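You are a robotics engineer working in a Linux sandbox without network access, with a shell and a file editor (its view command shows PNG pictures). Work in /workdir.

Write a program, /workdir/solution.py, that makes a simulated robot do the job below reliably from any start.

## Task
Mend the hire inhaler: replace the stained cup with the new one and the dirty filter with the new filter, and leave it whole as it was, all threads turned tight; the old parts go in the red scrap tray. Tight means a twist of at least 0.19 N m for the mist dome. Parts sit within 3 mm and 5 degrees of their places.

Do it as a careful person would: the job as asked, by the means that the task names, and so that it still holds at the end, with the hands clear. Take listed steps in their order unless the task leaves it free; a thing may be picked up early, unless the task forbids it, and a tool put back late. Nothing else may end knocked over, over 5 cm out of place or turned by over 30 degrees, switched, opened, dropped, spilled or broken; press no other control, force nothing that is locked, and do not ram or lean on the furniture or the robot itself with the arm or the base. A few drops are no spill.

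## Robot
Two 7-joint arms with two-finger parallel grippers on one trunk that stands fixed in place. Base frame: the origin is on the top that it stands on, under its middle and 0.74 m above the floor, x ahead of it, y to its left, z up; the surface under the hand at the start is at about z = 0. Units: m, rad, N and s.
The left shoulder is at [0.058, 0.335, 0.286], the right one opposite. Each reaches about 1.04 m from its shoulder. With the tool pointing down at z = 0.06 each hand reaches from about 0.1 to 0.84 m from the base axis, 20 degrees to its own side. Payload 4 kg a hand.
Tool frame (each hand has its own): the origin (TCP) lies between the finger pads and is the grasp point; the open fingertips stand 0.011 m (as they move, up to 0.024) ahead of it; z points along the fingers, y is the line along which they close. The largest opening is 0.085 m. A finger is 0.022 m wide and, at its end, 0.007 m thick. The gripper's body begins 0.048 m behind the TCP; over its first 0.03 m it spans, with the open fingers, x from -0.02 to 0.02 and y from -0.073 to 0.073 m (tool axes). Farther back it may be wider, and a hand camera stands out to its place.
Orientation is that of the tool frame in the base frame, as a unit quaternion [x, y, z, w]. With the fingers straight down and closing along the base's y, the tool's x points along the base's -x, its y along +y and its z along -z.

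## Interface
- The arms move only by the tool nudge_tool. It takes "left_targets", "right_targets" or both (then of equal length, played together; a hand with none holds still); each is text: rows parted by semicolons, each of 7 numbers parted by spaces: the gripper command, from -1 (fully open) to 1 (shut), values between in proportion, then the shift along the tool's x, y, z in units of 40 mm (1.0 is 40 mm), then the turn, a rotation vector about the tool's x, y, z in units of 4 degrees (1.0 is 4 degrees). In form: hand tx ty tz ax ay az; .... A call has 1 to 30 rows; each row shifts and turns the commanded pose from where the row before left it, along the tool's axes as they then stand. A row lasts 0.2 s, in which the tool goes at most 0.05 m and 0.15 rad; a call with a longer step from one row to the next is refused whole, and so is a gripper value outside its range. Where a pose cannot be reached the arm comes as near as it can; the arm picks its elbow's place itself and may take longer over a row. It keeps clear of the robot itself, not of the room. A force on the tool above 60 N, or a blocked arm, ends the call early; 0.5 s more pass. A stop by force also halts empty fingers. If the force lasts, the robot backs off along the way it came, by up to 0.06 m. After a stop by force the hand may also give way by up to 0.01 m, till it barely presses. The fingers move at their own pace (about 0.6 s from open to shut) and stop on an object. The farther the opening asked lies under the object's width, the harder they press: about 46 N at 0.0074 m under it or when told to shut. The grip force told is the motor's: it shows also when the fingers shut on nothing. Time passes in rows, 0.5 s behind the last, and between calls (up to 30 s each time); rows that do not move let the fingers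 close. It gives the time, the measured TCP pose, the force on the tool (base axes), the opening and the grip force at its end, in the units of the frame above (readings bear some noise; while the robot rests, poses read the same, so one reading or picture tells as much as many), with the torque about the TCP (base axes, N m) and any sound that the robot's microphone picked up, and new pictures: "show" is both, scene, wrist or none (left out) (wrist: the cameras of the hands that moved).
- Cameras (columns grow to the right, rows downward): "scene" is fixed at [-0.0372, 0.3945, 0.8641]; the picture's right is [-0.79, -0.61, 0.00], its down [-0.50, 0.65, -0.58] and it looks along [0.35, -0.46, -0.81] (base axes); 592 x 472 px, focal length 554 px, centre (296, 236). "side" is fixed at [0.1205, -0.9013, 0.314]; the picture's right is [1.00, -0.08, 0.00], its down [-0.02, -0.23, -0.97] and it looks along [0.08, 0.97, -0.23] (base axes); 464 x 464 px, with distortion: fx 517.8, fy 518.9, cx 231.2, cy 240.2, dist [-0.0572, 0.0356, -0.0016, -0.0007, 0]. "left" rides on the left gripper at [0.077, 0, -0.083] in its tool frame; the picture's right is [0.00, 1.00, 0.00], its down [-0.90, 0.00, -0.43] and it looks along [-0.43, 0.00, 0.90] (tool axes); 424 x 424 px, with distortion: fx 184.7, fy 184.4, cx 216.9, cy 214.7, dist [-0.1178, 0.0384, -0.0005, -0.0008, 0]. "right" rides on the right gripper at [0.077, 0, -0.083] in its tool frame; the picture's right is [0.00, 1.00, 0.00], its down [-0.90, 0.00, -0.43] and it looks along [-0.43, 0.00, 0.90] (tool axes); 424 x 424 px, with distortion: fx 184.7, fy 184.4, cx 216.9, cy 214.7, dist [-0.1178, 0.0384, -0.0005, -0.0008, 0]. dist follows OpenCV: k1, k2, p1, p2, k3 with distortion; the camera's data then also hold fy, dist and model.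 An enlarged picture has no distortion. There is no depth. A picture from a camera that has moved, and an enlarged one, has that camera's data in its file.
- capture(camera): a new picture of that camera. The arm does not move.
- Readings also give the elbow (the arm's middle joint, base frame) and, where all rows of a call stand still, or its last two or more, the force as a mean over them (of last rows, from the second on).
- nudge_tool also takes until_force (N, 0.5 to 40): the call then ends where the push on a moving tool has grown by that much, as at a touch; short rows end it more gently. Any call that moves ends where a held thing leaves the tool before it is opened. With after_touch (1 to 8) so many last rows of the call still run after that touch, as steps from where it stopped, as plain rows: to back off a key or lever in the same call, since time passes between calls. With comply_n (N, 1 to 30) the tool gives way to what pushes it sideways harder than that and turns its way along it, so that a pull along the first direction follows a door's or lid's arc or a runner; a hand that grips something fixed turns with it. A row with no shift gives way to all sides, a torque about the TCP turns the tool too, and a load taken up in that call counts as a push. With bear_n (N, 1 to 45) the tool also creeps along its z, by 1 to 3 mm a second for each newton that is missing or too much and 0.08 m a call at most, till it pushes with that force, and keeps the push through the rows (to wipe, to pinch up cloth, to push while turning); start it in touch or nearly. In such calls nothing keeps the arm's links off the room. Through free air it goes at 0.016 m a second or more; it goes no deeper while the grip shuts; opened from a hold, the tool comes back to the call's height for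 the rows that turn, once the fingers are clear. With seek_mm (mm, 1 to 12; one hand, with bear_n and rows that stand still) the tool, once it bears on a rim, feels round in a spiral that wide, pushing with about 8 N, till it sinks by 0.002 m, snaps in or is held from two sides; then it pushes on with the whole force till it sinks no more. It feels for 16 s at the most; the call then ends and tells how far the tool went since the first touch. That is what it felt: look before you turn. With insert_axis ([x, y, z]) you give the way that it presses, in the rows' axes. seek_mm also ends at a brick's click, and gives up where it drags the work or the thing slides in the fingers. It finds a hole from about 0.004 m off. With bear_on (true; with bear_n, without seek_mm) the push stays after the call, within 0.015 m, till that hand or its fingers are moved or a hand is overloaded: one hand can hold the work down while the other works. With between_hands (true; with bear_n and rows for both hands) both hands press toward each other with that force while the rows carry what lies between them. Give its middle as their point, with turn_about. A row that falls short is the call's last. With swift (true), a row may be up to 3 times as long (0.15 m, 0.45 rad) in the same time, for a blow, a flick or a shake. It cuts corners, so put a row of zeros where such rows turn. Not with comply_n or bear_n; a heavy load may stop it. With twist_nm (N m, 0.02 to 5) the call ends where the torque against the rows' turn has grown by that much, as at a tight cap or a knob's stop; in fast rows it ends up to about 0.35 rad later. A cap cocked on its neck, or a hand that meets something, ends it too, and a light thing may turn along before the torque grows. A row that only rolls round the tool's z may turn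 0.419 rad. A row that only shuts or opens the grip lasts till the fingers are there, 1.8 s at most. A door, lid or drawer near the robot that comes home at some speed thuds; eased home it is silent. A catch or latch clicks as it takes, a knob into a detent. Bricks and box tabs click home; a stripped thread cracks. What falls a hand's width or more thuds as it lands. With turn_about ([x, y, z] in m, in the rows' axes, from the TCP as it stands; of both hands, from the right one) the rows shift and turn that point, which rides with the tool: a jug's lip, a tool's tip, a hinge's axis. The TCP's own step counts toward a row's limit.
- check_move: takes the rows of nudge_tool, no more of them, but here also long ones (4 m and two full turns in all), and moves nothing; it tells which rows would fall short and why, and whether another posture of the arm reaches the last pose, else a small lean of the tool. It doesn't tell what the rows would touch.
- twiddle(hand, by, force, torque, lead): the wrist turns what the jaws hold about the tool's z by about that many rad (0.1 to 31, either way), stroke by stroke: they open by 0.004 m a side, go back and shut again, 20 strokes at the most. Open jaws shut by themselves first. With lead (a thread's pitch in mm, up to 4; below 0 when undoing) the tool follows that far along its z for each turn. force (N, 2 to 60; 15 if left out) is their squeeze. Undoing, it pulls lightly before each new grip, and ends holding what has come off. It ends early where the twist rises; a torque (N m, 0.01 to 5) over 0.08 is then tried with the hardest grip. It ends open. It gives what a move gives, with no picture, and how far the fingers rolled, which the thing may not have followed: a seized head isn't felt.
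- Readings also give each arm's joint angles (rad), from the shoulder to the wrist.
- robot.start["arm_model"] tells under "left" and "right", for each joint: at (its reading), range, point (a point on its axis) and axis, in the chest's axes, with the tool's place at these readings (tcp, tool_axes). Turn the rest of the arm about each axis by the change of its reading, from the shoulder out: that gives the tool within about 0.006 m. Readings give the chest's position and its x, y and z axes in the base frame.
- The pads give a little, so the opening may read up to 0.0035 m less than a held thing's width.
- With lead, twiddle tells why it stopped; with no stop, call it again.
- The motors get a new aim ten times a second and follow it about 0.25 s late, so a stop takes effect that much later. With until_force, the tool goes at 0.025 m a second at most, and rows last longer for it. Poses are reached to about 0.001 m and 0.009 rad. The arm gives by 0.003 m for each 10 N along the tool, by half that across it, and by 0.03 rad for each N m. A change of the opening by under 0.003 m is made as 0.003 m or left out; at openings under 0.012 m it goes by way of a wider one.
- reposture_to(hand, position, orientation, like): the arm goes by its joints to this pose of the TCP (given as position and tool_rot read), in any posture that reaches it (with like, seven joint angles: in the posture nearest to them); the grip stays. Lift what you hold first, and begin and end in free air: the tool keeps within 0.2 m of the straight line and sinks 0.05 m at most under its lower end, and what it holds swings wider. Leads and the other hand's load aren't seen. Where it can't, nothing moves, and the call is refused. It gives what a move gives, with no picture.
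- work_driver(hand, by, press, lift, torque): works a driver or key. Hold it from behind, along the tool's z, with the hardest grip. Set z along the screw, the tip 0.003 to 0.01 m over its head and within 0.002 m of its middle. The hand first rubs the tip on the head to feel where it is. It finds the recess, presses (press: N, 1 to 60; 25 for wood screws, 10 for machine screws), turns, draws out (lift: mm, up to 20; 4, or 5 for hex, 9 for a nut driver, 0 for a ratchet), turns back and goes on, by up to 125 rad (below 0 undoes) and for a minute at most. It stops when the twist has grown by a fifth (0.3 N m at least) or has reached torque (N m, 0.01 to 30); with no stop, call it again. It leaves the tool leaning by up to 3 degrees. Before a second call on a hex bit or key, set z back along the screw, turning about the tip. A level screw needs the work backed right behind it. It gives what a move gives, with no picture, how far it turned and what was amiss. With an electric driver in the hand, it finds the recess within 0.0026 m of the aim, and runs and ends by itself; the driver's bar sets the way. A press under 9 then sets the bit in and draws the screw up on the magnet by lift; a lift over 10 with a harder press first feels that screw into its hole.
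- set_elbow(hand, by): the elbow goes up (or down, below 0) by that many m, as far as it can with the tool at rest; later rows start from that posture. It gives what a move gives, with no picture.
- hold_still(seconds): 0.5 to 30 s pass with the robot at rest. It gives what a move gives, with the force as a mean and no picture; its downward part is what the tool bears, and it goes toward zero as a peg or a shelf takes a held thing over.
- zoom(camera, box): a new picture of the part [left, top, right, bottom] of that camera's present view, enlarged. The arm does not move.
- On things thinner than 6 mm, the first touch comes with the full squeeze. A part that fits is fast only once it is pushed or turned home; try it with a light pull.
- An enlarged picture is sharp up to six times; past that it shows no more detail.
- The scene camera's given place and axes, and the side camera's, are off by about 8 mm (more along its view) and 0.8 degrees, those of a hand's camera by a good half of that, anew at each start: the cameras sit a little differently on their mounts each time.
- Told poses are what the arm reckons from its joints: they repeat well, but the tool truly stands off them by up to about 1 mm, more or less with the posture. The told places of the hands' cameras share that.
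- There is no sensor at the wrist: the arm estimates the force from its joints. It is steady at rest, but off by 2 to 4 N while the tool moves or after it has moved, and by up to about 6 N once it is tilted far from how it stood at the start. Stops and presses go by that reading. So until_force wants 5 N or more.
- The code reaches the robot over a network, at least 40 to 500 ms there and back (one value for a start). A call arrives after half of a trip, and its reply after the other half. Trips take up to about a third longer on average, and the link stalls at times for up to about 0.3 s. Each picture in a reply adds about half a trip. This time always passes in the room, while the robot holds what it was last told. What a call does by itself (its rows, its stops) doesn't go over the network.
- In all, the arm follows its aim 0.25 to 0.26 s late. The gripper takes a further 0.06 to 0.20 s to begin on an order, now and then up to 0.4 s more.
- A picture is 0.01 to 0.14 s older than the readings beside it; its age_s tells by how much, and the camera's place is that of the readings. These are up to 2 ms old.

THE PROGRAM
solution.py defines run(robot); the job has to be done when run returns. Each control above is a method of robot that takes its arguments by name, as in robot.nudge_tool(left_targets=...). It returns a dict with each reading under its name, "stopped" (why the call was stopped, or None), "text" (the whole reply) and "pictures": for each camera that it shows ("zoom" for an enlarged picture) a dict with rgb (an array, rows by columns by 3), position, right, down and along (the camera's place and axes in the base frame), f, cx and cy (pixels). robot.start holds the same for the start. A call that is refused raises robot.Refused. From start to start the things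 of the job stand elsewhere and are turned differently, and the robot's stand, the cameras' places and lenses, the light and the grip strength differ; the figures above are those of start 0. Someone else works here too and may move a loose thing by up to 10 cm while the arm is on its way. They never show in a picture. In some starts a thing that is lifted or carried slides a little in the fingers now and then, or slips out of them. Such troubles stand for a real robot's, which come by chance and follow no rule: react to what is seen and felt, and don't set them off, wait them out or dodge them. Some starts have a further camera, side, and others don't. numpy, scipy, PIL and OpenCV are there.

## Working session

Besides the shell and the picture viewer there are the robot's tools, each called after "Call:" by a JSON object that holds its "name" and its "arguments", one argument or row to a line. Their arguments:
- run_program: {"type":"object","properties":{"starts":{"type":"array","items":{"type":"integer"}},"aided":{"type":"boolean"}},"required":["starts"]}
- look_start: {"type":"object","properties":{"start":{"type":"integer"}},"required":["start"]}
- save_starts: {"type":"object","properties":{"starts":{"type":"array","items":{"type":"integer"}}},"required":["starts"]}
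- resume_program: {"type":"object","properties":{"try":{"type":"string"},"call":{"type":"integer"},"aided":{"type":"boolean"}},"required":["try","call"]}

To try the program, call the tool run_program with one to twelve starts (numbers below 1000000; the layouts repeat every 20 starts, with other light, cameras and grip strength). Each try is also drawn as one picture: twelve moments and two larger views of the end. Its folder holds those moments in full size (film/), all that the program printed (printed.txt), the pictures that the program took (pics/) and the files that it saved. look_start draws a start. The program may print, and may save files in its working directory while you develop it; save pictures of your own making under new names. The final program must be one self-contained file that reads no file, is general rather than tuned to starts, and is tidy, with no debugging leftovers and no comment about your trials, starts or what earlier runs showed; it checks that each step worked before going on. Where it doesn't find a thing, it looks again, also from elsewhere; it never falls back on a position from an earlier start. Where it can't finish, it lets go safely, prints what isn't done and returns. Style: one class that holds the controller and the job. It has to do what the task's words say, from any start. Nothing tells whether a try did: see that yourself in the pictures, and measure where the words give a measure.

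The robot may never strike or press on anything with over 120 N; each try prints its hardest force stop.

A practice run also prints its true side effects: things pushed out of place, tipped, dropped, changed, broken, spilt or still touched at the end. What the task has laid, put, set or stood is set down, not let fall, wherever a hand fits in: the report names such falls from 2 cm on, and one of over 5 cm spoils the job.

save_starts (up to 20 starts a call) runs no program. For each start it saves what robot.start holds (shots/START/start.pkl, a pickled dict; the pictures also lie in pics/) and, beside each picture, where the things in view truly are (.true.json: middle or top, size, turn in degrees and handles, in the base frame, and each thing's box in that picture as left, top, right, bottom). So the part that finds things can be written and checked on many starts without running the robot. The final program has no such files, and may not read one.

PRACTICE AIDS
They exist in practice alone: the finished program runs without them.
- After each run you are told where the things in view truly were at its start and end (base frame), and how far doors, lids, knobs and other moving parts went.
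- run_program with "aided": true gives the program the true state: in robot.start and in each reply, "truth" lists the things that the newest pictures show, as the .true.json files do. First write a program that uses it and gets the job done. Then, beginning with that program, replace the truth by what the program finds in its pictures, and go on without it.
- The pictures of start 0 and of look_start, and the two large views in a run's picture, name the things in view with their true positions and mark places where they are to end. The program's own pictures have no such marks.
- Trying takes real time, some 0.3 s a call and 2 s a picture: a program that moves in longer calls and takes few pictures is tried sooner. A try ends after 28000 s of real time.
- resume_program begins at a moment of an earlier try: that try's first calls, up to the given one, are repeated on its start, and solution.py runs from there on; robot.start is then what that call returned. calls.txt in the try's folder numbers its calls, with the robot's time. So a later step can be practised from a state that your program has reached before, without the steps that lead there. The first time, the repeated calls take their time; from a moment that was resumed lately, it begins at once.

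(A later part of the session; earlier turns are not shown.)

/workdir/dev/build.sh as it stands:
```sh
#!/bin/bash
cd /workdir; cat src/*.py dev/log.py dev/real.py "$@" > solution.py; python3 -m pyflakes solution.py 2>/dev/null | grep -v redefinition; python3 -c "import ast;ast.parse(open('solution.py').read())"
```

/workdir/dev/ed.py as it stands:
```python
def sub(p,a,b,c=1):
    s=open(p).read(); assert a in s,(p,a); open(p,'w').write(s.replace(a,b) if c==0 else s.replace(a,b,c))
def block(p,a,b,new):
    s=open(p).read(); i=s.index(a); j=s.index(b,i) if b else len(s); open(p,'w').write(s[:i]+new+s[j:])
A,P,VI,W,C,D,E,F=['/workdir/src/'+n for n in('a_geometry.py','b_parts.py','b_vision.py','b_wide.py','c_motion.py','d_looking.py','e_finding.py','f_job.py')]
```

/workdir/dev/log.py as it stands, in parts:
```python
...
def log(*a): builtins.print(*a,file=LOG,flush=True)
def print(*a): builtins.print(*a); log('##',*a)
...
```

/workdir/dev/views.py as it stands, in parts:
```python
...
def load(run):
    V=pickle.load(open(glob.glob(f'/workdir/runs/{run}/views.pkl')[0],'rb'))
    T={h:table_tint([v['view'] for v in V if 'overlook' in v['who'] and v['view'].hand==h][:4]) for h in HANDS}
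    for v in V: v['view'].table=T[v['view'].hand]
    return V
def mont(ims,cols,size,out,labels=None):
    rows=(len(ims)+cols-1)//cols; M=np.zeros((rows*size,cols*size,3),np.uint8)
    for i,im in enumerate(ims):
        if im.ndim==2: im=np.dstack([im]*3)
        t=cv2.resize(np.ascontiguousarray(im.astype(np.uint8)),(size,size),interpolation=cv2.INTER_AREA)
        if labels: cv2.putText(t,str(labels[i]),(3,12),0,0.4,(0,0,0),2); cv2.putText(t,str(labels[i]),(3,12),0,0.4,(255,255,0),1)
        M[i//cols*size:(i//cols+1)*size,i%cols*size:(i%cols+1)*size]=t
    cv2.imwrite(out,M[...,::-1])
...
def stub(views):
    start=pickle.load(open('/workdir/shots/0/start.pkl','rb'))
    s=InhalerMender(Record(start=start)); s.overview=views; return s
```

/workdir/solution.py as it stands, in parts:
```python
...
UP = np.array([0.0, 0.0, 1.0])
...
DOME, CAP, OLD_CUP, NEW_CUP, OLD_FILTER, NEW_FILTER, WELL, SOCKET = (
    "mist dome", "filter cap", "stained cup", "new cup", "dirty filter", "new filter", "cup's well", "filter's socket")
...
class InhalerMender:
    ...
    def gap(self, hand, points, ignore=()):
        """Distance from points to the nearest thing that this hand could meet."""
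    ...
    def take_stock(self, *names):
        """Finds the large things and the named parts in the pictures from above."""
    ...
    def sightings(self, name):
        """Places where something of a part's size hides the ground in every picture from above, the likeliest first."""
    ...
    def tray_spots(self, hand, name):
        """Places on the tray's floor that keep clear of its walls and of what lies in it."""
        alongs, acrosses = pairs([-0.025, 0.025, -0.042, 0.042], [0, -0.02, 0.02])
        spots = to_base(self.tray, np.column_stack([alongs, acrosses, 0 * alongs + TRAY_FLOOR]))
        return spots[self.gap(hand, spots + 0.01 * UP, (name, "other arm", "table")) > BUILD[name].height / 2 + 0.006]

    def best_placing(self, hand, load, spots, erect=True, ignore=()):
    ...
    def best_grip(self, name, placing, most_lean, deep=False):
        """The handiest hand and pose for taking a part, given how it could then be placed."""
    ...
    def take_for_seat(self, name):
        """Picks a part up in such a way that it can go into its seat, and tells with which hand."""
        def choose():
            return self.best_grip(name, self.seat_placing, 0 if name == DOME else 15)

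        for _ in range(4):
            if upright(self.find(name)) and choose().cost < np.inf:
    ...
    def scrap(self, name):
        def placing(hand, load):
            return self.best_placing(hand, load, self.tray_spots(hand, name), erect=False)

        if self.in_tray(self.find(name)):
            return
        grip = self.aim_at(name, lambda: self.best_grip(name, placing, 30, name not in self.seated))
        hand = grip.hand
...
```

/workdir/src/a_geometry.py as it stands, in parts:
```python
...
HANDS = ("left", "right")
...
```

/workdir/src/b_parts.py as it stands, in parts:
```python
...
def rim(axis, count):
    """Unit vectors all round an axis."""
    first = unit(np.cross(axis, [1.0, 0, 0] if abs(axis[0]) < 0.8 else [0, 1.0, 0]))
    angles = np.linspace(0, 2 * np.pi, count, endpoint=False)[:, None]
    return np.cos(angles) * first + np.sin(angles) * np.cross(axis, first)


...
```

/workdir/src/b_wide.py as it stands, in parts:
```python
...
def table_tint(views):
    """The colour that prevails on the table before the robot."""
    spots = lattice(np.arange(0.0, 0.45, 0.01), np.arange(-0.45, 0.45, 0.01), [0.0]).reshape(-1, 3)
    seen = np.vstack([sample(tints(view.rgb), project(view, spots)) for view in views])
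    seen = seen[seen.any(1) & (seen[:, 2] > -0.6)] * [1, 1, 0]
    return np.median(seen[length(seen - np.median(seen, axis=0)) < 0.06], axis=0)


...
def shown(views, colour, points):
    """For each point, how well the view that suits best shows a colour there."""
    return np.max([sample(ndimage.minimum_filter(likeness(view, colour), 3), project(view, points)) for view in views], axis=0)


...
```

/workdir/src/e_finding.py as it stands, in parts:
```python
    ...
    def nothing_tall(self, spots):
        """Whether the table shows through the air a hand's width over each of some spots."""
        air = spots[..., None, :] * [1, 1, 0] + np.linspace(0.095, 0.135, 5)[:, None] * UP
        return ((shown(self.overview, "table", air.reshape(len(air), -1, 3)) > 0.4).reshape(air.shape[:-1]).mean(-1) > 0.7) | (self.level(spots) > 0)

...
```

```bash
cd /workdir/dev && ./build.sh dev/drop.py; grep -n 'roomy(\|\.shut\|holds(' ../src/*.py | cut -c1-150
```

```text
../src/b_parts.py:63:def roomy(width):
../src/b_parts.py:126:        balls = hand_balls(roomy(kind.width))
../src/c_motion.py:47:    def holds(self, hand, width):
../src/c_motion.py:82:        if load and (not self.holds(hand, load.width) or "left the tool" in reply["text"]):
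../src/f_job.py:29:                costs = 0.2 * rank + self.awkwardness(hand, tcps, axes, roomy(load.width), (load.name, *ignore))
../src/f_job.py:33:                    next_costs = self.awkwardness(hand, 0 * tcps + spot + 0.03 * UP, next_axes, roomy(girth(load.name)), (load.name
../src/f_job.py:45:                    hand, kind.tcps, kind.axes, roomy(kind.width), (name, "seats") if name in self.seated else (name,))
../src/f_job.py:65:            self.asked[grip.hand] = roomy(grip.width)
../src/f_job.py:89:        if not self.holds(hand, grip.width):
../src/f_job.py:111:        self.set_jaws(hand, roomy(load.width))
../src/f_job.py:183:        costs = self.awkwardness(hand, np.tile(tcp, (len(yaws), 1)), tool_axes(yaws, 0.0), roomy(girth(DOME)), (DOME, OLD_CUP, NEW
../src/f_job.py:219:        self.set_jaws(hand, roomy(girth(DOME)))
../src/f_job.py:293:        costs = self.awkwardness(hand, tcps, axes, roomy(kind.width), (CAP, "seats", "inhaler"))
```

Call:
{"name": "run_program", "arguments": {
  "starts": [100,101,102,104,105,106,107,108,109,111],
  "aided": true
}}

```text
start 100: the program ran to its end; ended at 280 s after 139 calls; force stops 0; side effects: hi cup old is still touched; picture: runs/025_start100/film.png
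truly, at the start (base frame, m): new cup middle [0.133, 0.054, 0.019], turned 51.0 degrees; new filter middle [0.28, 0.274, 0.014], turned -17.0 degrees; mist dome middle [0.312, 0.062, 0.09], turned -80.0 degrees; mouthpiece middle [0.312, 0.062, 0.126], turned -80.0 degrees; filter cap middle [0.331, -0.041, 0.071], turned -80.0 degrees; stained cup middle [0.312, 0.062, 0.071], turned -80.0 degrees; red scrap tray top [0.246, -0.308, 0.004], turned -49.0 degrees; leaflet middle [0.513, 0.137, 0.133], turned -88.0 degrees; hire inhaler middle [0.315, 0.017, 0.037], turned -80.0 degrees; sea salt spray box middle [0.524, 0.475, 0.075], turned -84.0 degrees; scrap tray middle [0.246, -0.308, 0.014], turned -49.0 degrees
truly, at the end (base frame, m): new cup middle [0.133, 0.054, 0.019], turned 51.0 degrees; new filter middle [0.28, 0.274, 0.014], turned -17.0 degrees; mist dome middle [0.18, -0.08, 0.028], turned -7.0 degrees; mouthpiece middle [0.18, -0.08, 0.064], turned -7.0 degrees; filter cap middle [0.331, -0.041, 0.071], turned -80.0 degrees; stained cup middle [0.223, -0.234, 0.148], turned -103.0 degrees; red scrap tray top [0.246, -0.308, 0.004], turned -49.0 degrees; scrap tray middle [0.246, -0.308, 0.014], turned -49.0 degrees; hire inhaler middle [0.315, 0.017, 0.037], turned -80.0 degrees; wash bottle middle [0.66, -0.38, 0.105], turned -105.0 degrees; box of nitrile gloves middle [0.707, -0.701, 0.033], turned -76.0 degrees
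DROPS ['new cup', 'filter cap', 'dirty filter', 'new filter']
^
  File "solution.py", line 1470, in scrap
    self.set_down(hand, placing(hand, self.held[hand]))
                        ^^^^^^^
NameError: name 'placing' is not defined. Did you mean: 'placings'?

REAL 293 CPU 26

start 101: the program ran to its end; ended at 345 s after 193 calls; force stops 0; side effects: hi cup old is still touched; picture: runs/025_start101/film.png
truly, at the start (base frame, m): new cup middle [0.159, 0.318, 0.019], turned 54.0 degrees; new filter middle [0.35, 0.206, 0.014], turned -47.0 degrees; mist dome middle [0.331, 0.111, 0.09], turned -90.0 degrees; mouthpiece middle [0.331, 0.111, 0.126], turned -90.0 degrees; filter cap middle [0.331, 0.006, 0.071], turned -90.0 degrees; stained cup middle [0.331, 0.111, 0.071], turned -90.0 degrees; red scrap tray top [0.225, -0.201, 0.004], turned -58.0 degrees; sea salt spray box middle [0.611, 0.482, 0.075], turned -94.0 degrees; sea salt spray box middle [0.604, 0.567, 0.075], turned -87.0 degrees; leaflet middle [0.561, 0.208, 0.133], turned -92.0 degrees; hire inhaler middle [0.326, 0.066, 0.037], turned -90.0 degrees; scrap tray middle [0.225, -0.201, 0.014], turned -58.0 degrees
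truly, at the end (base frame, m): new cup middle [0.159, 0.318, 0.019], turned 54.0 degrees; new filter middle [0.35, 0.206, 0.014], turned -47.0 degrees; mist dome middle [0.36, 0.301, 0.028], turned 35.0 degrees; mouthpiece middle [0.36, 0.301, 0.064], turned 35.0 degrees; filter cap middle [0.331, 0.006, 0.071], turned -90.0 degrees; stained cup middle [0.202, -0.13, 0.17], turned 107.0 degrees; red scrap tray top [0.224, -0.201, 0.004], turned -58.0 degrees; scrap tray middle [0.224, -0.201, 0.014], turned -58.0 degrees; hire inhaler middle [0.326, 0.066, 0.037], turned -90.0 degrees; wash bottle middle [0.597, -0.384, 0.105], turned -115.0 degrees; box of nitrile gloves middle [0.588, -0.708, 0.033], turned -86.0 degrees
DROPS ['filter cap', 'new filter', 'stained cup', 'dirty filter']
Trouble: the stained cup slipped out of the fingers.
^
  File "solution.py", line 1470, in scrap
    self.set_down(hand, placing(hand, self.held[hand]))
                        ^^^^^^^
NameError: name 'placing' is not defined. Did you mean: 'placings'?

REAL 389 CPU 41

start 102: the program ran to its end; ended at 332 s after 170 calls; force stops 0; side effects: hi cup old is still touched; picture: runs/025_start102/film.png
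truly, at the start (base frame, m): new cup middle [0.281, 0.27, 0.019], turned 178.0 degrees; new filter middle [0.257, 0.325, 0.014], turned 113.0 degrees; mist dome middle [0.281, 0.108, 0.09], turned -78.0 degrees; mouthpiece middle [0.281, 0.108, 0.126], turned -78.0 degrees; filter cap middle [0.302, 0.005, 0.071], turned -78.0 degrees; stained cup middle [0.281, 0.108, 0.071], turned -78.0 degrees; red scrap tray top [0.196, -0.203, 0.004], turned -46.0 degrees; leaflet middle [0.507, 0.169, 0.133], turned -78.0 degrees; sea salt spray box middle [0.482, 0.527, 0.075], turned -82.0 degrees; hire inhaler middle [0.285, 0.063, 0.037], turned -78.0 degrees; sea salt spray box middle [0.46, 0.609, 0.075], turned -75.0 degrees; scrap tray middle [0.196, -0.203, 0.014], turned -46.0 degrees
truly, at the end (base frame, m): new cup middle [0.281, 0.27, 0.019], turned 178.0 degrees; new filter middle [0.257, 0.325, 0.014], turned 113.0 degrees; mist dome middle [0.359, -0.148, 0.029], turned 17.0 degrees; mouthpiece middle [0.391, -0.163, 0.019], turned 18.0 degrees; filter cap middle [0.302, 0.005, 0.071], turned -78.0 degrees; stained cup middle [0.178, -0.129, 0.149], turned -104.0 degrees; red scrap tray top [0.196, -0.203, 0.004], turned -46.0 degrees; scrap tray middle [0.196, -0.203, 0.014], turned -46.0 degrees; hire inhaler middle [0.285, 0.063, 0.037], turned -78.0 degrees; wash bottle middle [0.639, -0.325, 0.105], turned -103.0 degrees; box of nitrile gloves middle [0.695, -0.644, 0.033], turned -74.0 degrees; leaflet middle [0.507, 0.169, 0.133], turned -78.0 degrees
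DROPS ['mist dome', 'new cup', 'dirty filter', 'new filter']
Trouble: the mist dome slipped out of the fingers.
^
  File "solution.py", line 1470, in scrap
    self.set_down(hand, placing(hand, self.held[hand]))
                        ^^^^^^^
NameError: name 'placing' is not defined. Did you mean: 'placings'?

REAL 365 CPU 44

start 104: the program ran to its end; ended at 1353 s after 641 calls; force stops 0; side effects: hi cup old was dropped, not set down; picture: runs/025_start104/film.png
truly, at the start (base frame, m): new cup middle [0.409, 0.071, 0.019], turned -156.0 degrees; new filter middle [0.156, 0.012, 0.014], turned 79.0 degrees; mist dome middle [0.304, 0.099, 0.09], turned -81.0 degrees; mouthpiece middle [0.304, 0.099, 0.126], turned -81.0 degrees; filter cap middle [0.32, -0.004, 0.071], turned -81.0 degrees; stained cup middle [0.304, 0.099, 0.071], turned -81.0 degrees; red scrap tray top [0.333, -0.277, 0.004], turned -114.0 degrees; leaflet middle [0.533, 0.15, 0.133], turned -81.0 degrees; hire inhaler middle [0.306, 0.054, 0.037], turned -81.0 degrees; scrap tray middle [0.333, -0.277, 0.014], turned -114.0 degrees; sea salt spray box middle [0.525, 0.508, 0.075], turned -85.0 degrees
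truly, at the end (base frame, m): new cup middle [0.409, 0.071, 0.019], turned -156.0 degrees; new filter middle [0.161, 0.035, 0.009], turned -14.0 degrees; mist dome middle [0.08, 0.034, 0.03], turned -64.0 degrees; mouthpiece middle [0.114, 0.04, 0.019], turned -64.0 degrees; filter cap middle [0.32, -0.004, 0.071], turned -81.0 degrees; stained cup middle [0.503, -0.416, 0.018], turned 139.0 degrees; red scrap tray top [0.333, -0.277, 0.004], turned -114.0 degrees; sea salt spray box middle [0.506, 0.591, 0.075], turned -78.0 degrees; sea salt spray box middle [0.525, 0.508, 0.075], turned -85.0 degrees; wash bottle middle [0.641, -0.35, 0.105], turned -106.0 degrees; box of nitrile gloves middle [0.682, -0.672, 0.033], turned -77.0 degrees; scrap tray middle [0.333, -0.277, 0.014], turned -114.0 degrees; leaflet middle [0.358, 0.893, 0.133], turned -171.0 degrees
DROPS ['mist dome', 'filter cap', 'stained cup', 'dirty filter']
Trouble: the mist dome slipped out of the fingers.
Trouble: the stained cup slipped out of the fingers.
Trouble: the stained cup is not to be found.
Trouble: the stained cup is not to be found.
Trouble: the stained cup is not to be found.
Trouble: the stained cup is not to be found.
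Trouble: the stained cup is not to be found.
Not done: putting the stained cup in the tray; taking the filter cap off; fitting the new cup; screwing the mist dome on; putting the dirty filter in the tray; fitting the new filter; pressing the filter cap on; a last look at the dirty filter; a last look at the stained cup.
REAL 1229 CPU 237

start 105: the program ran to its end; ended at 388 s after 227 calls; force stops 0; side effects: hi cup old is still touched; picture: runs/025_start105/film.png
truly, at the start (base frame, m): new cup middle [0.257, 0.345, 0.019], turned -111.0 degrees; new filter middle [0.125, 0.191, 0.014], turned 92.0 degrees; mist dome middle [0.334, 0.132, 0.09], turned -85.0 degrees; mouthpiece middle [0.334, 0.132, 0.126], turned -85.0 degrees; filter cap middle [0.344, 0.027, 0.071], turned -85.0 degrees; stained cup middle [0.334, 0.132, 0.071], turned -85.0 degrees; red scrap tray top [0.198, -0.209, 0.004], turned -99.0 degrees; leaflet middle [0.538, 0.223, 0.133], turned -85.0 degrees; hire inhaler middle [0.333, 0.086, 0.037], turned -85.0 degrees; sea salt spray box middle [0.58, 0.526, 0.075], turned -89.0 degrees; sea salt spray box middle [0.567, 0.61, 0.075], turned -82.0 degrees
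truly, at the end (base frame, m): new cup middle [0.257, 0.345, 0.019], turned -111.0 degrees; new filter middle [0.125, 0.191, 0.014], turned 92.0 degrees; mist dome middle [0.179, -0.102, 0.029], turned 101.0 degrees; mouthpiece middle [0.214, -0.106, 0.019], turned 101.0 degrees; filter cap middle [0.344, 0.027, 0.071], turned -85.0 degrees; stained cup middle [0.178, -0.135, 0.167], turned -150.0 degrees; red scrap tray top [0.198, -0.21, 0.004], turned -99.0 degrees; scrap tray middle [0.198, -0.21, 0.014], turned -99.0 degrees; hire inhaler middle [0.333, 0.086, 0.037], turned -85.0 degrees; wash bottle middle [0.643, -0.338, 0.105], turned -110.0 degrees; box of nitrile gloves middle [0.662, -0.662, 0.033], turned -81.0 degrees; pouring frame middle [0.428, -0.844, 0.005], turned -87.0 degrees
DROPS ['new filter', 'stained cup', 'filter cap', 'mist dome']
Trouble: the mist dome slipped out of the fingers.
Trouble: the stained cup slipped out of the fingers.
^
  File "solution.py", line 1470, in scrap
    self.set_down(hand, placing(hand, self.held[hand]))
                        ^^^^^^^
NameError: name 'placing' is not defined. Did you mean: 'placings'?

REAL 424 CPU 59

start 106: the program ran to its end; ended at 337 s after 195 calls; force stops 0; side effects: hi cup old is still touched; picture: runs/025_start106/film.png
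truly, at the start (base frame, m): new cup middle [0.236, 0.03, 0.019], turned -2.0 degrees; new filter middle [0.44, 0.249, 0.014], turned -70.0 degrees; mist dome middle [0.38, -0.033, 0.09], turned -92.0 degrees; mouthpiece middle [0.38, -0.033, 0.126], turned -92.0 degrees; filter cap middle [0.377, -0.138, 0.071], turned -92.0 degrees; stained cup middle [0.38, -0.033, 0.071], turned -92.0 degrees; red scrap tray top [0.253, -0.3, 0.004], turned -89.0 degrees; hire inhaler middle [0.373, -0.078, 0.037], turned -92.0 degrees; leaflet middle [0.583, -0.069, 0.133], turned -99.0 degrees; scrap tray middle [0.253, -0.3, 0.014], turned -89.0 degrees
truly, at the end (base frame, m): new cup middle [0.236, 0.03, 0.019], turned -2.0 degrees; new filter middle [0.44, 0.249, 0.014], turned -70.0 degrees; mist dome middle [0.38, 0.12, 0.028], turned 20.0 degrees; mouthpiece middle [0.38, 0.12, 0.064], turned 20.0 degrees; filter cap middle [0.377, -0.138, 0.071], turned -92.0 degrees; stained cup middle [0.228, -0.224, 0.165], turned -163.0 degrees; red scrap tray top [0.253, -0.3, 0.004], turned -89.0 degrees; scrap tray middle [0.253, -0.3, 0.014], turned -89.0 degrees; hire inhaler middle [0.373, -0.078, 0.037], turned -92.0 degrees; wash bottle middle [0.629, -0.537, 0.105], turned -117.0 degrees; leaflet middle [0.583, -0.069, 0.133], turned -99.0 degrees
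DROPS ['new cup', 'stained cup', 'new filter', 'filter cap']
Trouble: the stained cup slipped out of the fingers.
^
  File "solution.py", line 1470, in scrap
    self.set_down(hand, placing(hand, self.held[hand]))
                        ^^^^^^^
NameError: name 'placing' is not defined. Did you mean: 'placings'?

REAL 378 CPU 43

start 107: the program ran to its end; ended at 358 s after 192 calls; force stops 0; side effects: hi cup old is still touched; picture: runs/025_start107/film.png
truly, at the start (base frame, m): new cup middle [0.322, 0.211, 0.019], turned 177.0 degrees; new filter middle [0.219, 0.026, 0.014], turned -50.0 degrees; mist dome middle [0.314, 0.074, 0.09], turned -75.0 degrees; mouthpiece middle [0.314, 0.074, 0.126], turned -75.0 degrees; filter cap middle [0.341, -0.028, 0.071], turned -75.0 degrees; stained cup middle [0.314, 0.074, 0.071], turned -75.0 degrees; red scrap tray top [0.37, -0.248, 0.004], turned -98.0 degrees; leaflet middle [0.55, 0.07, 0.133], turned -71.0 degrees; hire inhaler middle [0.32, 0.029, 0.037], turned -75.0 degrees; sea salt spray box middle [0.49, 0.503, 0.075], turned -79.0 degrees; scrap tray middle [0.37, -0.248, 0.014], turned -98.0 degrees; sea salt spray box middle [0.463, 0.584, 0.075], turned -72.0 degrees
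truly, at the end (base frame, m): new cup middle [0.322, 0.211, 0.019], turned 177.0 degrees; new filter middle [0.219, 0.026, 0.014], turned -50.0 degrees; mist dome middle [0.18, -0.06, 0.028], turned -4.0 degrees; mouthpiece middle [0.18, -0.06, 0.064], turned -4.0 degrees; filter cap middle [0.341, -0.028, 0.071], turned -75.0 degrees; stained cup middle [0.335, -0.179, 0.167], turned -70.0 degrees; red scrap tray top [0.37, -0.248, 0.004], turned -98.0 degrees; scrap tray middle [0.37, -0.248, 0.014], turned -98.0 degrees; hire inhaler middle [0.32, 0.029, 0.037], turned -75.0 degrees; leaflet middle [0.55, 0.07, 0.133], turned -71.0 degrees; wash bottle middle [0.697, -0.338, 0.105], turned -100.0 degrees
DROPS ['dirty filter', 'new filter', 'filter cap', 'stained cup']
Trouble: the stained cup slipped out of the fingers.
^
  File "solution.py", line 1470, in scrap
    self.set_down(hand, placing(hand, self.held[hand]))
                        ^^^^^^^
NameError: name 'placing' is not defined. Did you mean: 'placings'?

REAL 394 CPU 43

start 108: the program ran to its end; ended at 218 s after 140 calls; force stops 0; side effects: hi cup old is still touched; picture: runs/025_start108/film.png
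truly, at the start (base frame, m): new cup middle [0.263, 0.368, 0.019], turned -115.0 degrees; new filter middle [0.16, 0.307, 0.014], turned -168.0 degrees; mist dome middle [0.341, 0.117, 0.09], turned -91.0 degrees; mouthpiece middle [0.341, 0.117, 0.126], turned -91.0 degrees; filter cap middle [0.339, 0.012, 0.071], turned -91.0 degrees; stained cup middle [0.341, 0.117, 0.071], turned -91.0 degrees; red scrap tray top [0.358, -0.24, 0.004], turned -104.0 degrees; leaflet middle [0.549, 0.167, 0.133], turned -93.0 degrees; hire inhaler middle [0.336, 0.072, 0.037], turned -91.0 degrees; scrap tray middle [0.358, -0.24, 0.014], turned -104.0 degrees; sea salt spray box middle [0.63, 0.481, 0.075], turned -95.0 degrees; wash bottle middle [0.596, -0.384, 0.105], turned -116.0 degrees
truly, at the end (base frame, m): new cup middle [0.263, 0.368, 0.019], turned -115.0 degrees; new filter middle [0.16, 0.307, 0.014], turned -168.0 degrees; mist dome middle [0.36, 0.28, 0.028], turned 31.0 degrees; mouthpiece middle [0.36, 0.28, 0.064], turned 31.0 degrees; filter cap middle [0.339, 0.012, 0.071], turned -91.0 degrees; stained cup middle [0.285, -0.261, 0.147], turned -134.0 degrees; red scrap tray top [0.358, -0.24, 0.004], turned -104.0 degrees; scrap tray middle [0.358, -0.24, 0.014], turned -104.0 degrees; sea salt spray box middle [0.626, 0.566, 0.075], turned -88.0 degrees; sea salt spray box middle [0.63, 0.481, 0.075], turned -95.0 degrees; wash bottle middle [0.596, -0.384, 0.105], turned -116.0 degrees; hire inhaler middle [0.336, 0.072, 0.037], turned -91.0 degrees; leaflet middle [0.533, 0.889, 0.133], turned 179.0 degrees
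DROPS ['new filter', 'new cup', 'dirty filter', 'filter cap']
^
  File "solution.py", line 1470, in scrap
    self.set_down(hand, placing(hand, self.held[hand]))
                        ^^^^^^^
NameError: name 'placing' is not defined. Did you mean: 'placings'?

REAL 244 CPU 25

start 109: the program ran to its end; ended at 284 s after 174 calls; force stops 0; side effects: hi cup old is still touched; picture: runs/025_start109/film.png
truly, at the start (base frame, m): new cup middle [0.367, 0.221, 0.019], turned -113.0 degrees; new filter middle [0.453, 0.24, 0.014], turned -42.0 degrees; mist dome middle [0.39, 0.111, 0.09], turned -91.0 degrees; mouthpiece middle [0.39, 0.111, 0.126], turned -91.0 degrees; filter cap middle [0.389, 0.006, 0.071], turned -91.0 degrees; stained cup middle [0.39, 0.111, 0.071], turned -91.0 degrees; red scrap tray top [0.395, -0.18, 0.004], turned -77.0 degrees; hire inhaler middle [0.385, 0.066, 0.037], turned -91.0 degrees; scrap tray middle [0.395, -0.18, 0.014], turned -77.0 degrees; leaflet middle [0.624, 0.124, 0.133], turned -91.0 degrees
truly, at the end (base frame, m): new cup middle [0.367, 0.221, 0.019], turned -113.0 degrees; new filter middle [0.453, 0.24, 0.014], turned -42.0 degrees; mist dome middle [0.164, -0.025, 0.029], turned -32.0 degrees; mouthpiece middle [0.155, -0.059, 0.019], turned -32.0 degrees; filter cap middle [0.389, 0.006, 0.071], turned -91.0 degrees; stained cup middle [0.353, -0.117, 0.148], turned -117.0 degrees; red scrap tray top [0.395, -0.18, 0.004], turned -77.0 degrees; scrap tray middle [0.395, -0.18, 0.014], turned -77.0 degrees; hire inhaler middle [0.385, 0.066, 0.037], turned -91.0 degrees; leaflet middle [0.624, 0.124, 0.133], turned -91.0 degrees; wash bottle middle [0.65, -0.387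, 0.105], turned -116.0 degrees; box of nitrile gloves middle [0.636, -0.711, 0.033], turned -87.0 degrees
DROPS ['new cup', 'mist dome', 'filter cap', 'new filter']
Trouble: the mist dome slipped out of the fingers.
^
  File "solution.py", line 1470, in scrap
    self.set_down(hand, placing(hand, self.held[hand]))
                        ^^^^^^^
NameError: name 'placing' is not defined. Did you mean: 'placings'?

REAL 320 CPU 43

start 111: the program ran to its end; ended at 453 s after 227 calls; force stops 0; side effects: hi cup old is still touched; picture: runs/025_start111/film.png
truly, at the start (base frame, m): new cup middle [0.429, -0.056, 0.019], turned -120.0 degrees; new filter middle [0.278, 0.151, 0.014], turned -54.0 degrees; mist dome middle [0.379, 0.134, 0.09], turned -86.0 degrees; mouthpiece middle [0.379, 0.134, 0.126], turned -86.0 degrees; filter cap middle [0.386, 0.029, 0.071], turned -86.0 degrees; stained cup middle [0.379, 0.134, 0.071], turned -86.0 degrees; red scrap tray top [0.442, -0.236, 0.004], turned -87.0 degrees; leaflet middle [0.615, 0.147, 0.133], turned -86.0 degrees; hire inhaler middle [0.377, 0.089, 0.037], turned -86.0 degrees; scrap tray middle [0.442, -0.236, 0.014], turned -87.0 degrees; sea salt spray box middle [0.635, 0.521, 0.075], turned -90.0 degrees; wash bottle middle [0.675, -0.344, 0.105], turned -111.0 degrees; sea salt spray box middle [0.624, 0.606, 0.075], turned -83.0 degrees
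truly, at the end (base frame, m): new cup middle [0.429, -0.056, 0.019], turned -120.0 degrees; new filter middle [0.278, 0.151, 0.014], turned -54.0 degrees; mist dome middle [0.36, 0.346, 0.029], turned -139.0 degrees; mouthpiece middle [0.365, 0.38, 0.019], turned -140.0 degrees; filter cap middle [0.386, 0.029, 0.071], turned -86.0 degrees; stained cup middle [0.364, -0.257, 0.166], turned -78.0 degrees; red scrap tray top [0.442, -0.236, 0.004], turned -87.0 degrees; scrap tray middle [0.442, -0.236, 0.014], turned -87.0 degrees; wash bottle middle [0.675, -0.344, 0.105], turned -111.0 degrees; sea salt spray box middle [0.624, 0.606, 0.075], turned -83.0 degrees; sea salt spray box middle [0.635, 0.521, 0.075], turned -90.0 degrees; hire inhaler middle [0.377, 0.089, 0.037], turned -86.0 degrees
DROPS ['dirty filter', 'new filter', 'mist dome', 'stained cup']
Trouble: the mist dome slipped out of the fingers.
Trouble: the stained cup slipped out of the fingers.
^
  File "solution.py", line 1470, in scrap
    self.set_down(hand, placing(hand, self.held[hand]))
                        ^^^^^^^
NameError: name 'placing' is not defined. Did you mean: 'placings'?

REAL 458 CPU 59
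```

```bash
cd /workdir/dev && cat > lint.py <<'E'
import ast,sys,dis,builtins,glob,re
src=''.join(open(f).read() for f in sorted(glob.glob('/workdir/src/*.py'))) if len(sys.argv)<2 else open(sys.argv[1]).read()
ns={}; code=compile(src,'s','exec'); exec(code,ns)
def walk(c):
    for i in dis.get_instructions(c):
        if i.opname=='LOAD_GLOBAL' and i.argval not in ns and not hasattr(builtins,i.argval): print('UNDEFINED',i.argval,c.co_name)
    for k in c.co_consts:
        if hasattr(k,'co_code'): walk(k)
walk(code)
import inspect
tree=ast.parse(src); K=ns['InhalerMender']
stored={n.attr for n in ast.walk(tree) if isinstance(n,ast.Attribute) and isinstance(n.ctx,ast.Store)}
for n in ast.walk(tree):
    if isinstance(n,ast.Attribute) and getattr(n.value,'id','')=='self' and n.attr not in stored and not hasattr(K,n.attr): print('NO ATTR',n.attr,n.lineno)
    if isinstance(n,ast.Call) and not any(isinstance(a,ast.Starred) for a in n.args) and all(k.arg for k in n.keywords):
        f=None
        if isinstance(n.func,ast.Attribute) and getattr(n.func.value,'id','')=='self' and hasattr(K,n.func.attr): f=getattr(K,n.func.attr); extra=[0]
        if isinstance(n.func,ast.Name) and inspect.isfunction(ns.get(n.func.id)): f=ns[n.func.id]; extra=[]
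        if f:
            try: inspect.signature(f).bind(*extra,*n.args,**{k.arg:0 for k in n.keywords})
            except TypeError as e: print('CALL',f.__name__,n.lineno,e)
for name in list(ns)+list(vars(K)):
    if not name.startswith('__') and len(re.findall(r'\b'+name+r'\b',src))<2: print('unused',name)
for fn in ast.walk(tree):
    if isinstance(fn,ast.FunctionDef):
        N=[n for n in ast.walk(fn) if isinstance(n,ast.Name)]
        for v in ({n.id for n in N if isinstance(n.ctx,ast.Store)}|{a.arg for a in fn.args.args})-{n.id for n in N if isinstance(n.ctx,ast.Load)}-{'_','self'}: print('unused local',v,fn.name)
E
cat > build.sh <<'E'
#!/bin/bash
cd /workdir; cat src/*.py dev/log.py dev/real.py "$@" > solution.py; python3 dev/lint.py; python3 -c "import ast;ast.parse(open('solution.py').read())"
E
python3 - <<'E'
from ed import *
sub(F,'''        def choose():
            return self.best_grip(name, usual_grips if name in self.seated else other_grips,
                                  lambda hand, load: self.best_placing(hand, load, self.tray_spots(hand, name), erect=False))
''','''        def placing(hand, load):
            return self.best_placing(hand, load, self.tray_spots(hand, name), erect=False)

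        def choose():
            return self.best_grip(name, usual_grips if name in self.seated else other_grips, placing)
''')
E
./build.sh dev/drop.py; cat > t_x.py <<'E'
from views import *
V=pickle.load(open('/workdir/runs/025_start104/views.pkl','rb'))
idx=[i for i,v in enumerate(V) if 'scrap' in v['who'] and 'overlook' in v['who']][:8]
s=stub([V[i]['view'] for i in idx]); v=V[idx[0]]; s.inhaler,s.parts,s.seated=v['inhaler'],v['parts'],v['seated']; s.take_stock()
print(s.sightings(OLD_CUP)); p=np.array([[[0.503,-0.416,0.]]]); print(s.nothing_tall(p), s.gap('left',p+0.012*UP,('table','clutter')))
mont([V[i]['view'].rgb for i in idx],4,300,'/tmp/m.png')
E
OMP_NUM_THREADS=1 python3 t_x.py
```

```text
unused InhalerMender
unused mend
[array([0.16, 0.04, 0.  ]), array([ 0.3 , -0.35,  0.  ])]
[[False]] [[0.16]]
```

View /tmp/m.png

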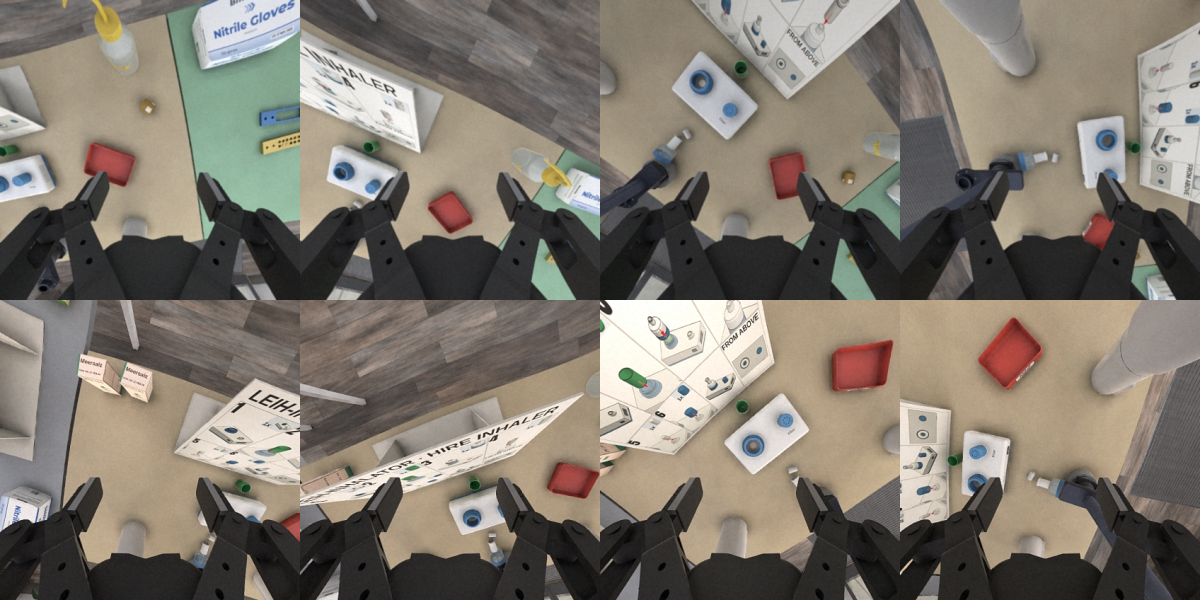

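```bash
cd /workdir/dev && cat > t_x.py <<'E'
from views import *
H=np.linspace(0.045,0.135,10)
def cnt(views,c,r=0):
    pts=np.array([*c[:2],0])+np.vstack([r*rim(UP,8),[0,0,0]])[:,None]+H[:,None]*UP
    return (shown(views,'table',pts)>0.4).sum(1)
for f in sorted(glob.glob('/workdir/runs/02[245]*/views.pkl')):
    V=pickle.load(open(f,'rb')); views=[v['view'] for v in V[:8]]
    for h in HANDS:
        t=table_tint([v for v in views if v.hand==h])
        for v in views:
            if v.hand==h: v.table=t
    T=V[7]['truth']; print(f[14:26],[(n[:6],''.join('%x'%c for c in cnt(views,T[n]['centre'],0.012))) for n in('wash bottle','sea salt spray box','new cup','new filter') if n in T])
V=pickle.load(open('/workdir/runs/025_start104/views.pkl','rb'))
idx=[i for i,v in enumerate(V) if 'scrap' in v['who'] and 'overlook' in v['who']]
for k in range(3): print(cnt([V[i]['view'] for i in idx[8*k:8*k+8]],[0.503,-0.416],0.005))
E
OMP_NUM_THREADS=1 python3 t_x.py | tr -d "'(),"
```

```text
Traceback (most recent call last):
  File "/workdir/dev/t_x.py", line 9, in <module>
    t=table_tint([v for v in views if v.hand==h])
  File "/tmp/lib_6386.py", line 478, in table_tint
    seen = np.vstack([sample(tints(view.rgb), project(view, spots)) for view in views])
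ValueError: need at least one array to concatenate
```

```bash
cd /workdir/dev && sed -i "s/views=\[v\['view'\] for v in V\[:8\]\]/V=[v for v in V if 'overlook' in v['who']]; views=[v['view'] for v in V[:8]]/" t_x.py && OMP_NUM_THREADS=1 python3 t_x.py | tr -d "'(),"
```

```text
022_start60/ [wash b 000000000 sea sa 000000000 new cu aa99889a9 new fi aaaaaaaaa]
022_start62/ [wash b 000000000 sea sa 000000000 new cu a888889a8 new fi aaaaaaaaa]
022_start63/ [wash b 000000000 sea sa 000000000 new cu 875598898 new fi aaaaaaaaa]
022_start64/ [wash b 000000000 sea sa 000000000 new cu 898888897 new fi aaaaaaaaa]
022_start65/ [wash b 000000000 sea sa 000000000 new cu 998867678 new fi aaaaaaaaa]
022_start66/ [wash b 000000000 sea sa 000000000 new cu 998887898 new fi aaaaaaaaa]
022_start68/ [wash b 000000000 sea sa 000000000 new cu 999878898 new fi aaaaaaaaa]
022_start71/ [wash b 000000000 sea sa 000000000 new cu 87889aa99 new fi aaaaaaaaa]
022_start72/ [wash b 000000000 sea sa 000000000 new cu 998877898 new fi aaaaaaaaa]
022_start73/ [wash b 000000000 sea sa 000000000 new cu a997778a8 new fi aaaaaaaaa]
022_start75/ [wash b 000000000 sea sa 000000000 new cu aaaa989a9 new fi aaaaaaaaa]
022_start78/ [wash b 000000000 sea sa 000000000 new cu 999986788 new fi aaaaaaaaa]
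024_start100 [wash b 000000000 sea sa 000000000 new cu aaa877798 new fi aaaaaaaaa]
024_start101 [wash b 000000000 sea sa 000000000 new cu 997998788 new fi aaaaaaaaa]
024_start102 [wash b 000000000 sea sa 000000000 new cu 899887898 new fi aaaaaaaaa]
024_start103 [wash b 000000000 sea sa 000000000 new cu 966686475 new fi aaaaaaaaa]
024_start104 [wash b 000000000 sea sa 000000000 new cu 9a8499989 new fi aaaaaaa99]
024_start105 [wash b 000000000 sea sa 000000000 new cu 888877887 new fi aaaaaaaa9]
024_start106 [wash b 000000000 sea sa 000000000 new cu 998877897 new fi aaaaaaaaa]
024_start107 [wash b 000000000 sea sa 000000000 new cu 999877888 new fi aaaaaaaa8]
024_start108 [wash b 000000000 sea sa 000000000 new cu 999867898 new fi aaaaa9aaa]
024_start109 [wash b 000000000 sea sa 000000000 new cu 999988998 new fi aaaaaaaaa]
024_start110 [wash b 000000000 sea sa 000000000 new cu aa9987898 new fi a9aaaa9aa]
024_start111 [wash b 000000000 sea sa 000000000 new cu 988999998 new fi aaaaaa9a9]
025_start100 [wash b 000000000 sea sa 000000000 new cu aa9876798 new fi aaaaaaaaa]
025_start101 [wash b 000000000 sea sa 000000000 new cu 997a98788 new fi aaaaaaaaa]
025_start102 [wash b 000000000 sea sa 000000000 new cu 899887898 new fi aaaaaaaaa]
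025_start104 [wash b 000000000 sea sa 000000000 new cu 8a8498989 new fi aaaaaaa99]
025_start105 [wash b 000000000 sea sa 000000000 new cu 888877887 new fi aaaaaaaa9]
025_start106 [wash b 000000000 sea sa 000000000 new cu 998877897 new fi aaaaaaaaa]
025_start107 [wash b 000000000 sea sa 000000000 new cu 999877888 new fi aaaaaaaa8]
025_start108 [wash b 000000000 sea sa 000000000 new cu 999987898 new fi aaaaa9aaa]
025_start109 [wash b 000000000 sea sa 000000000 new cu 9aa988998 new fi aaaaaaaaa]
025_start111 [wash b 000000000 sea sa 000000000 new cu 989899998 new fi aaaaaa9a9]
[4 4 5 4 4 4 4 4 4]
[4 3 3 3 3 3 4 4 4]
[6 6 6 6 6 6 6 8 6]
```

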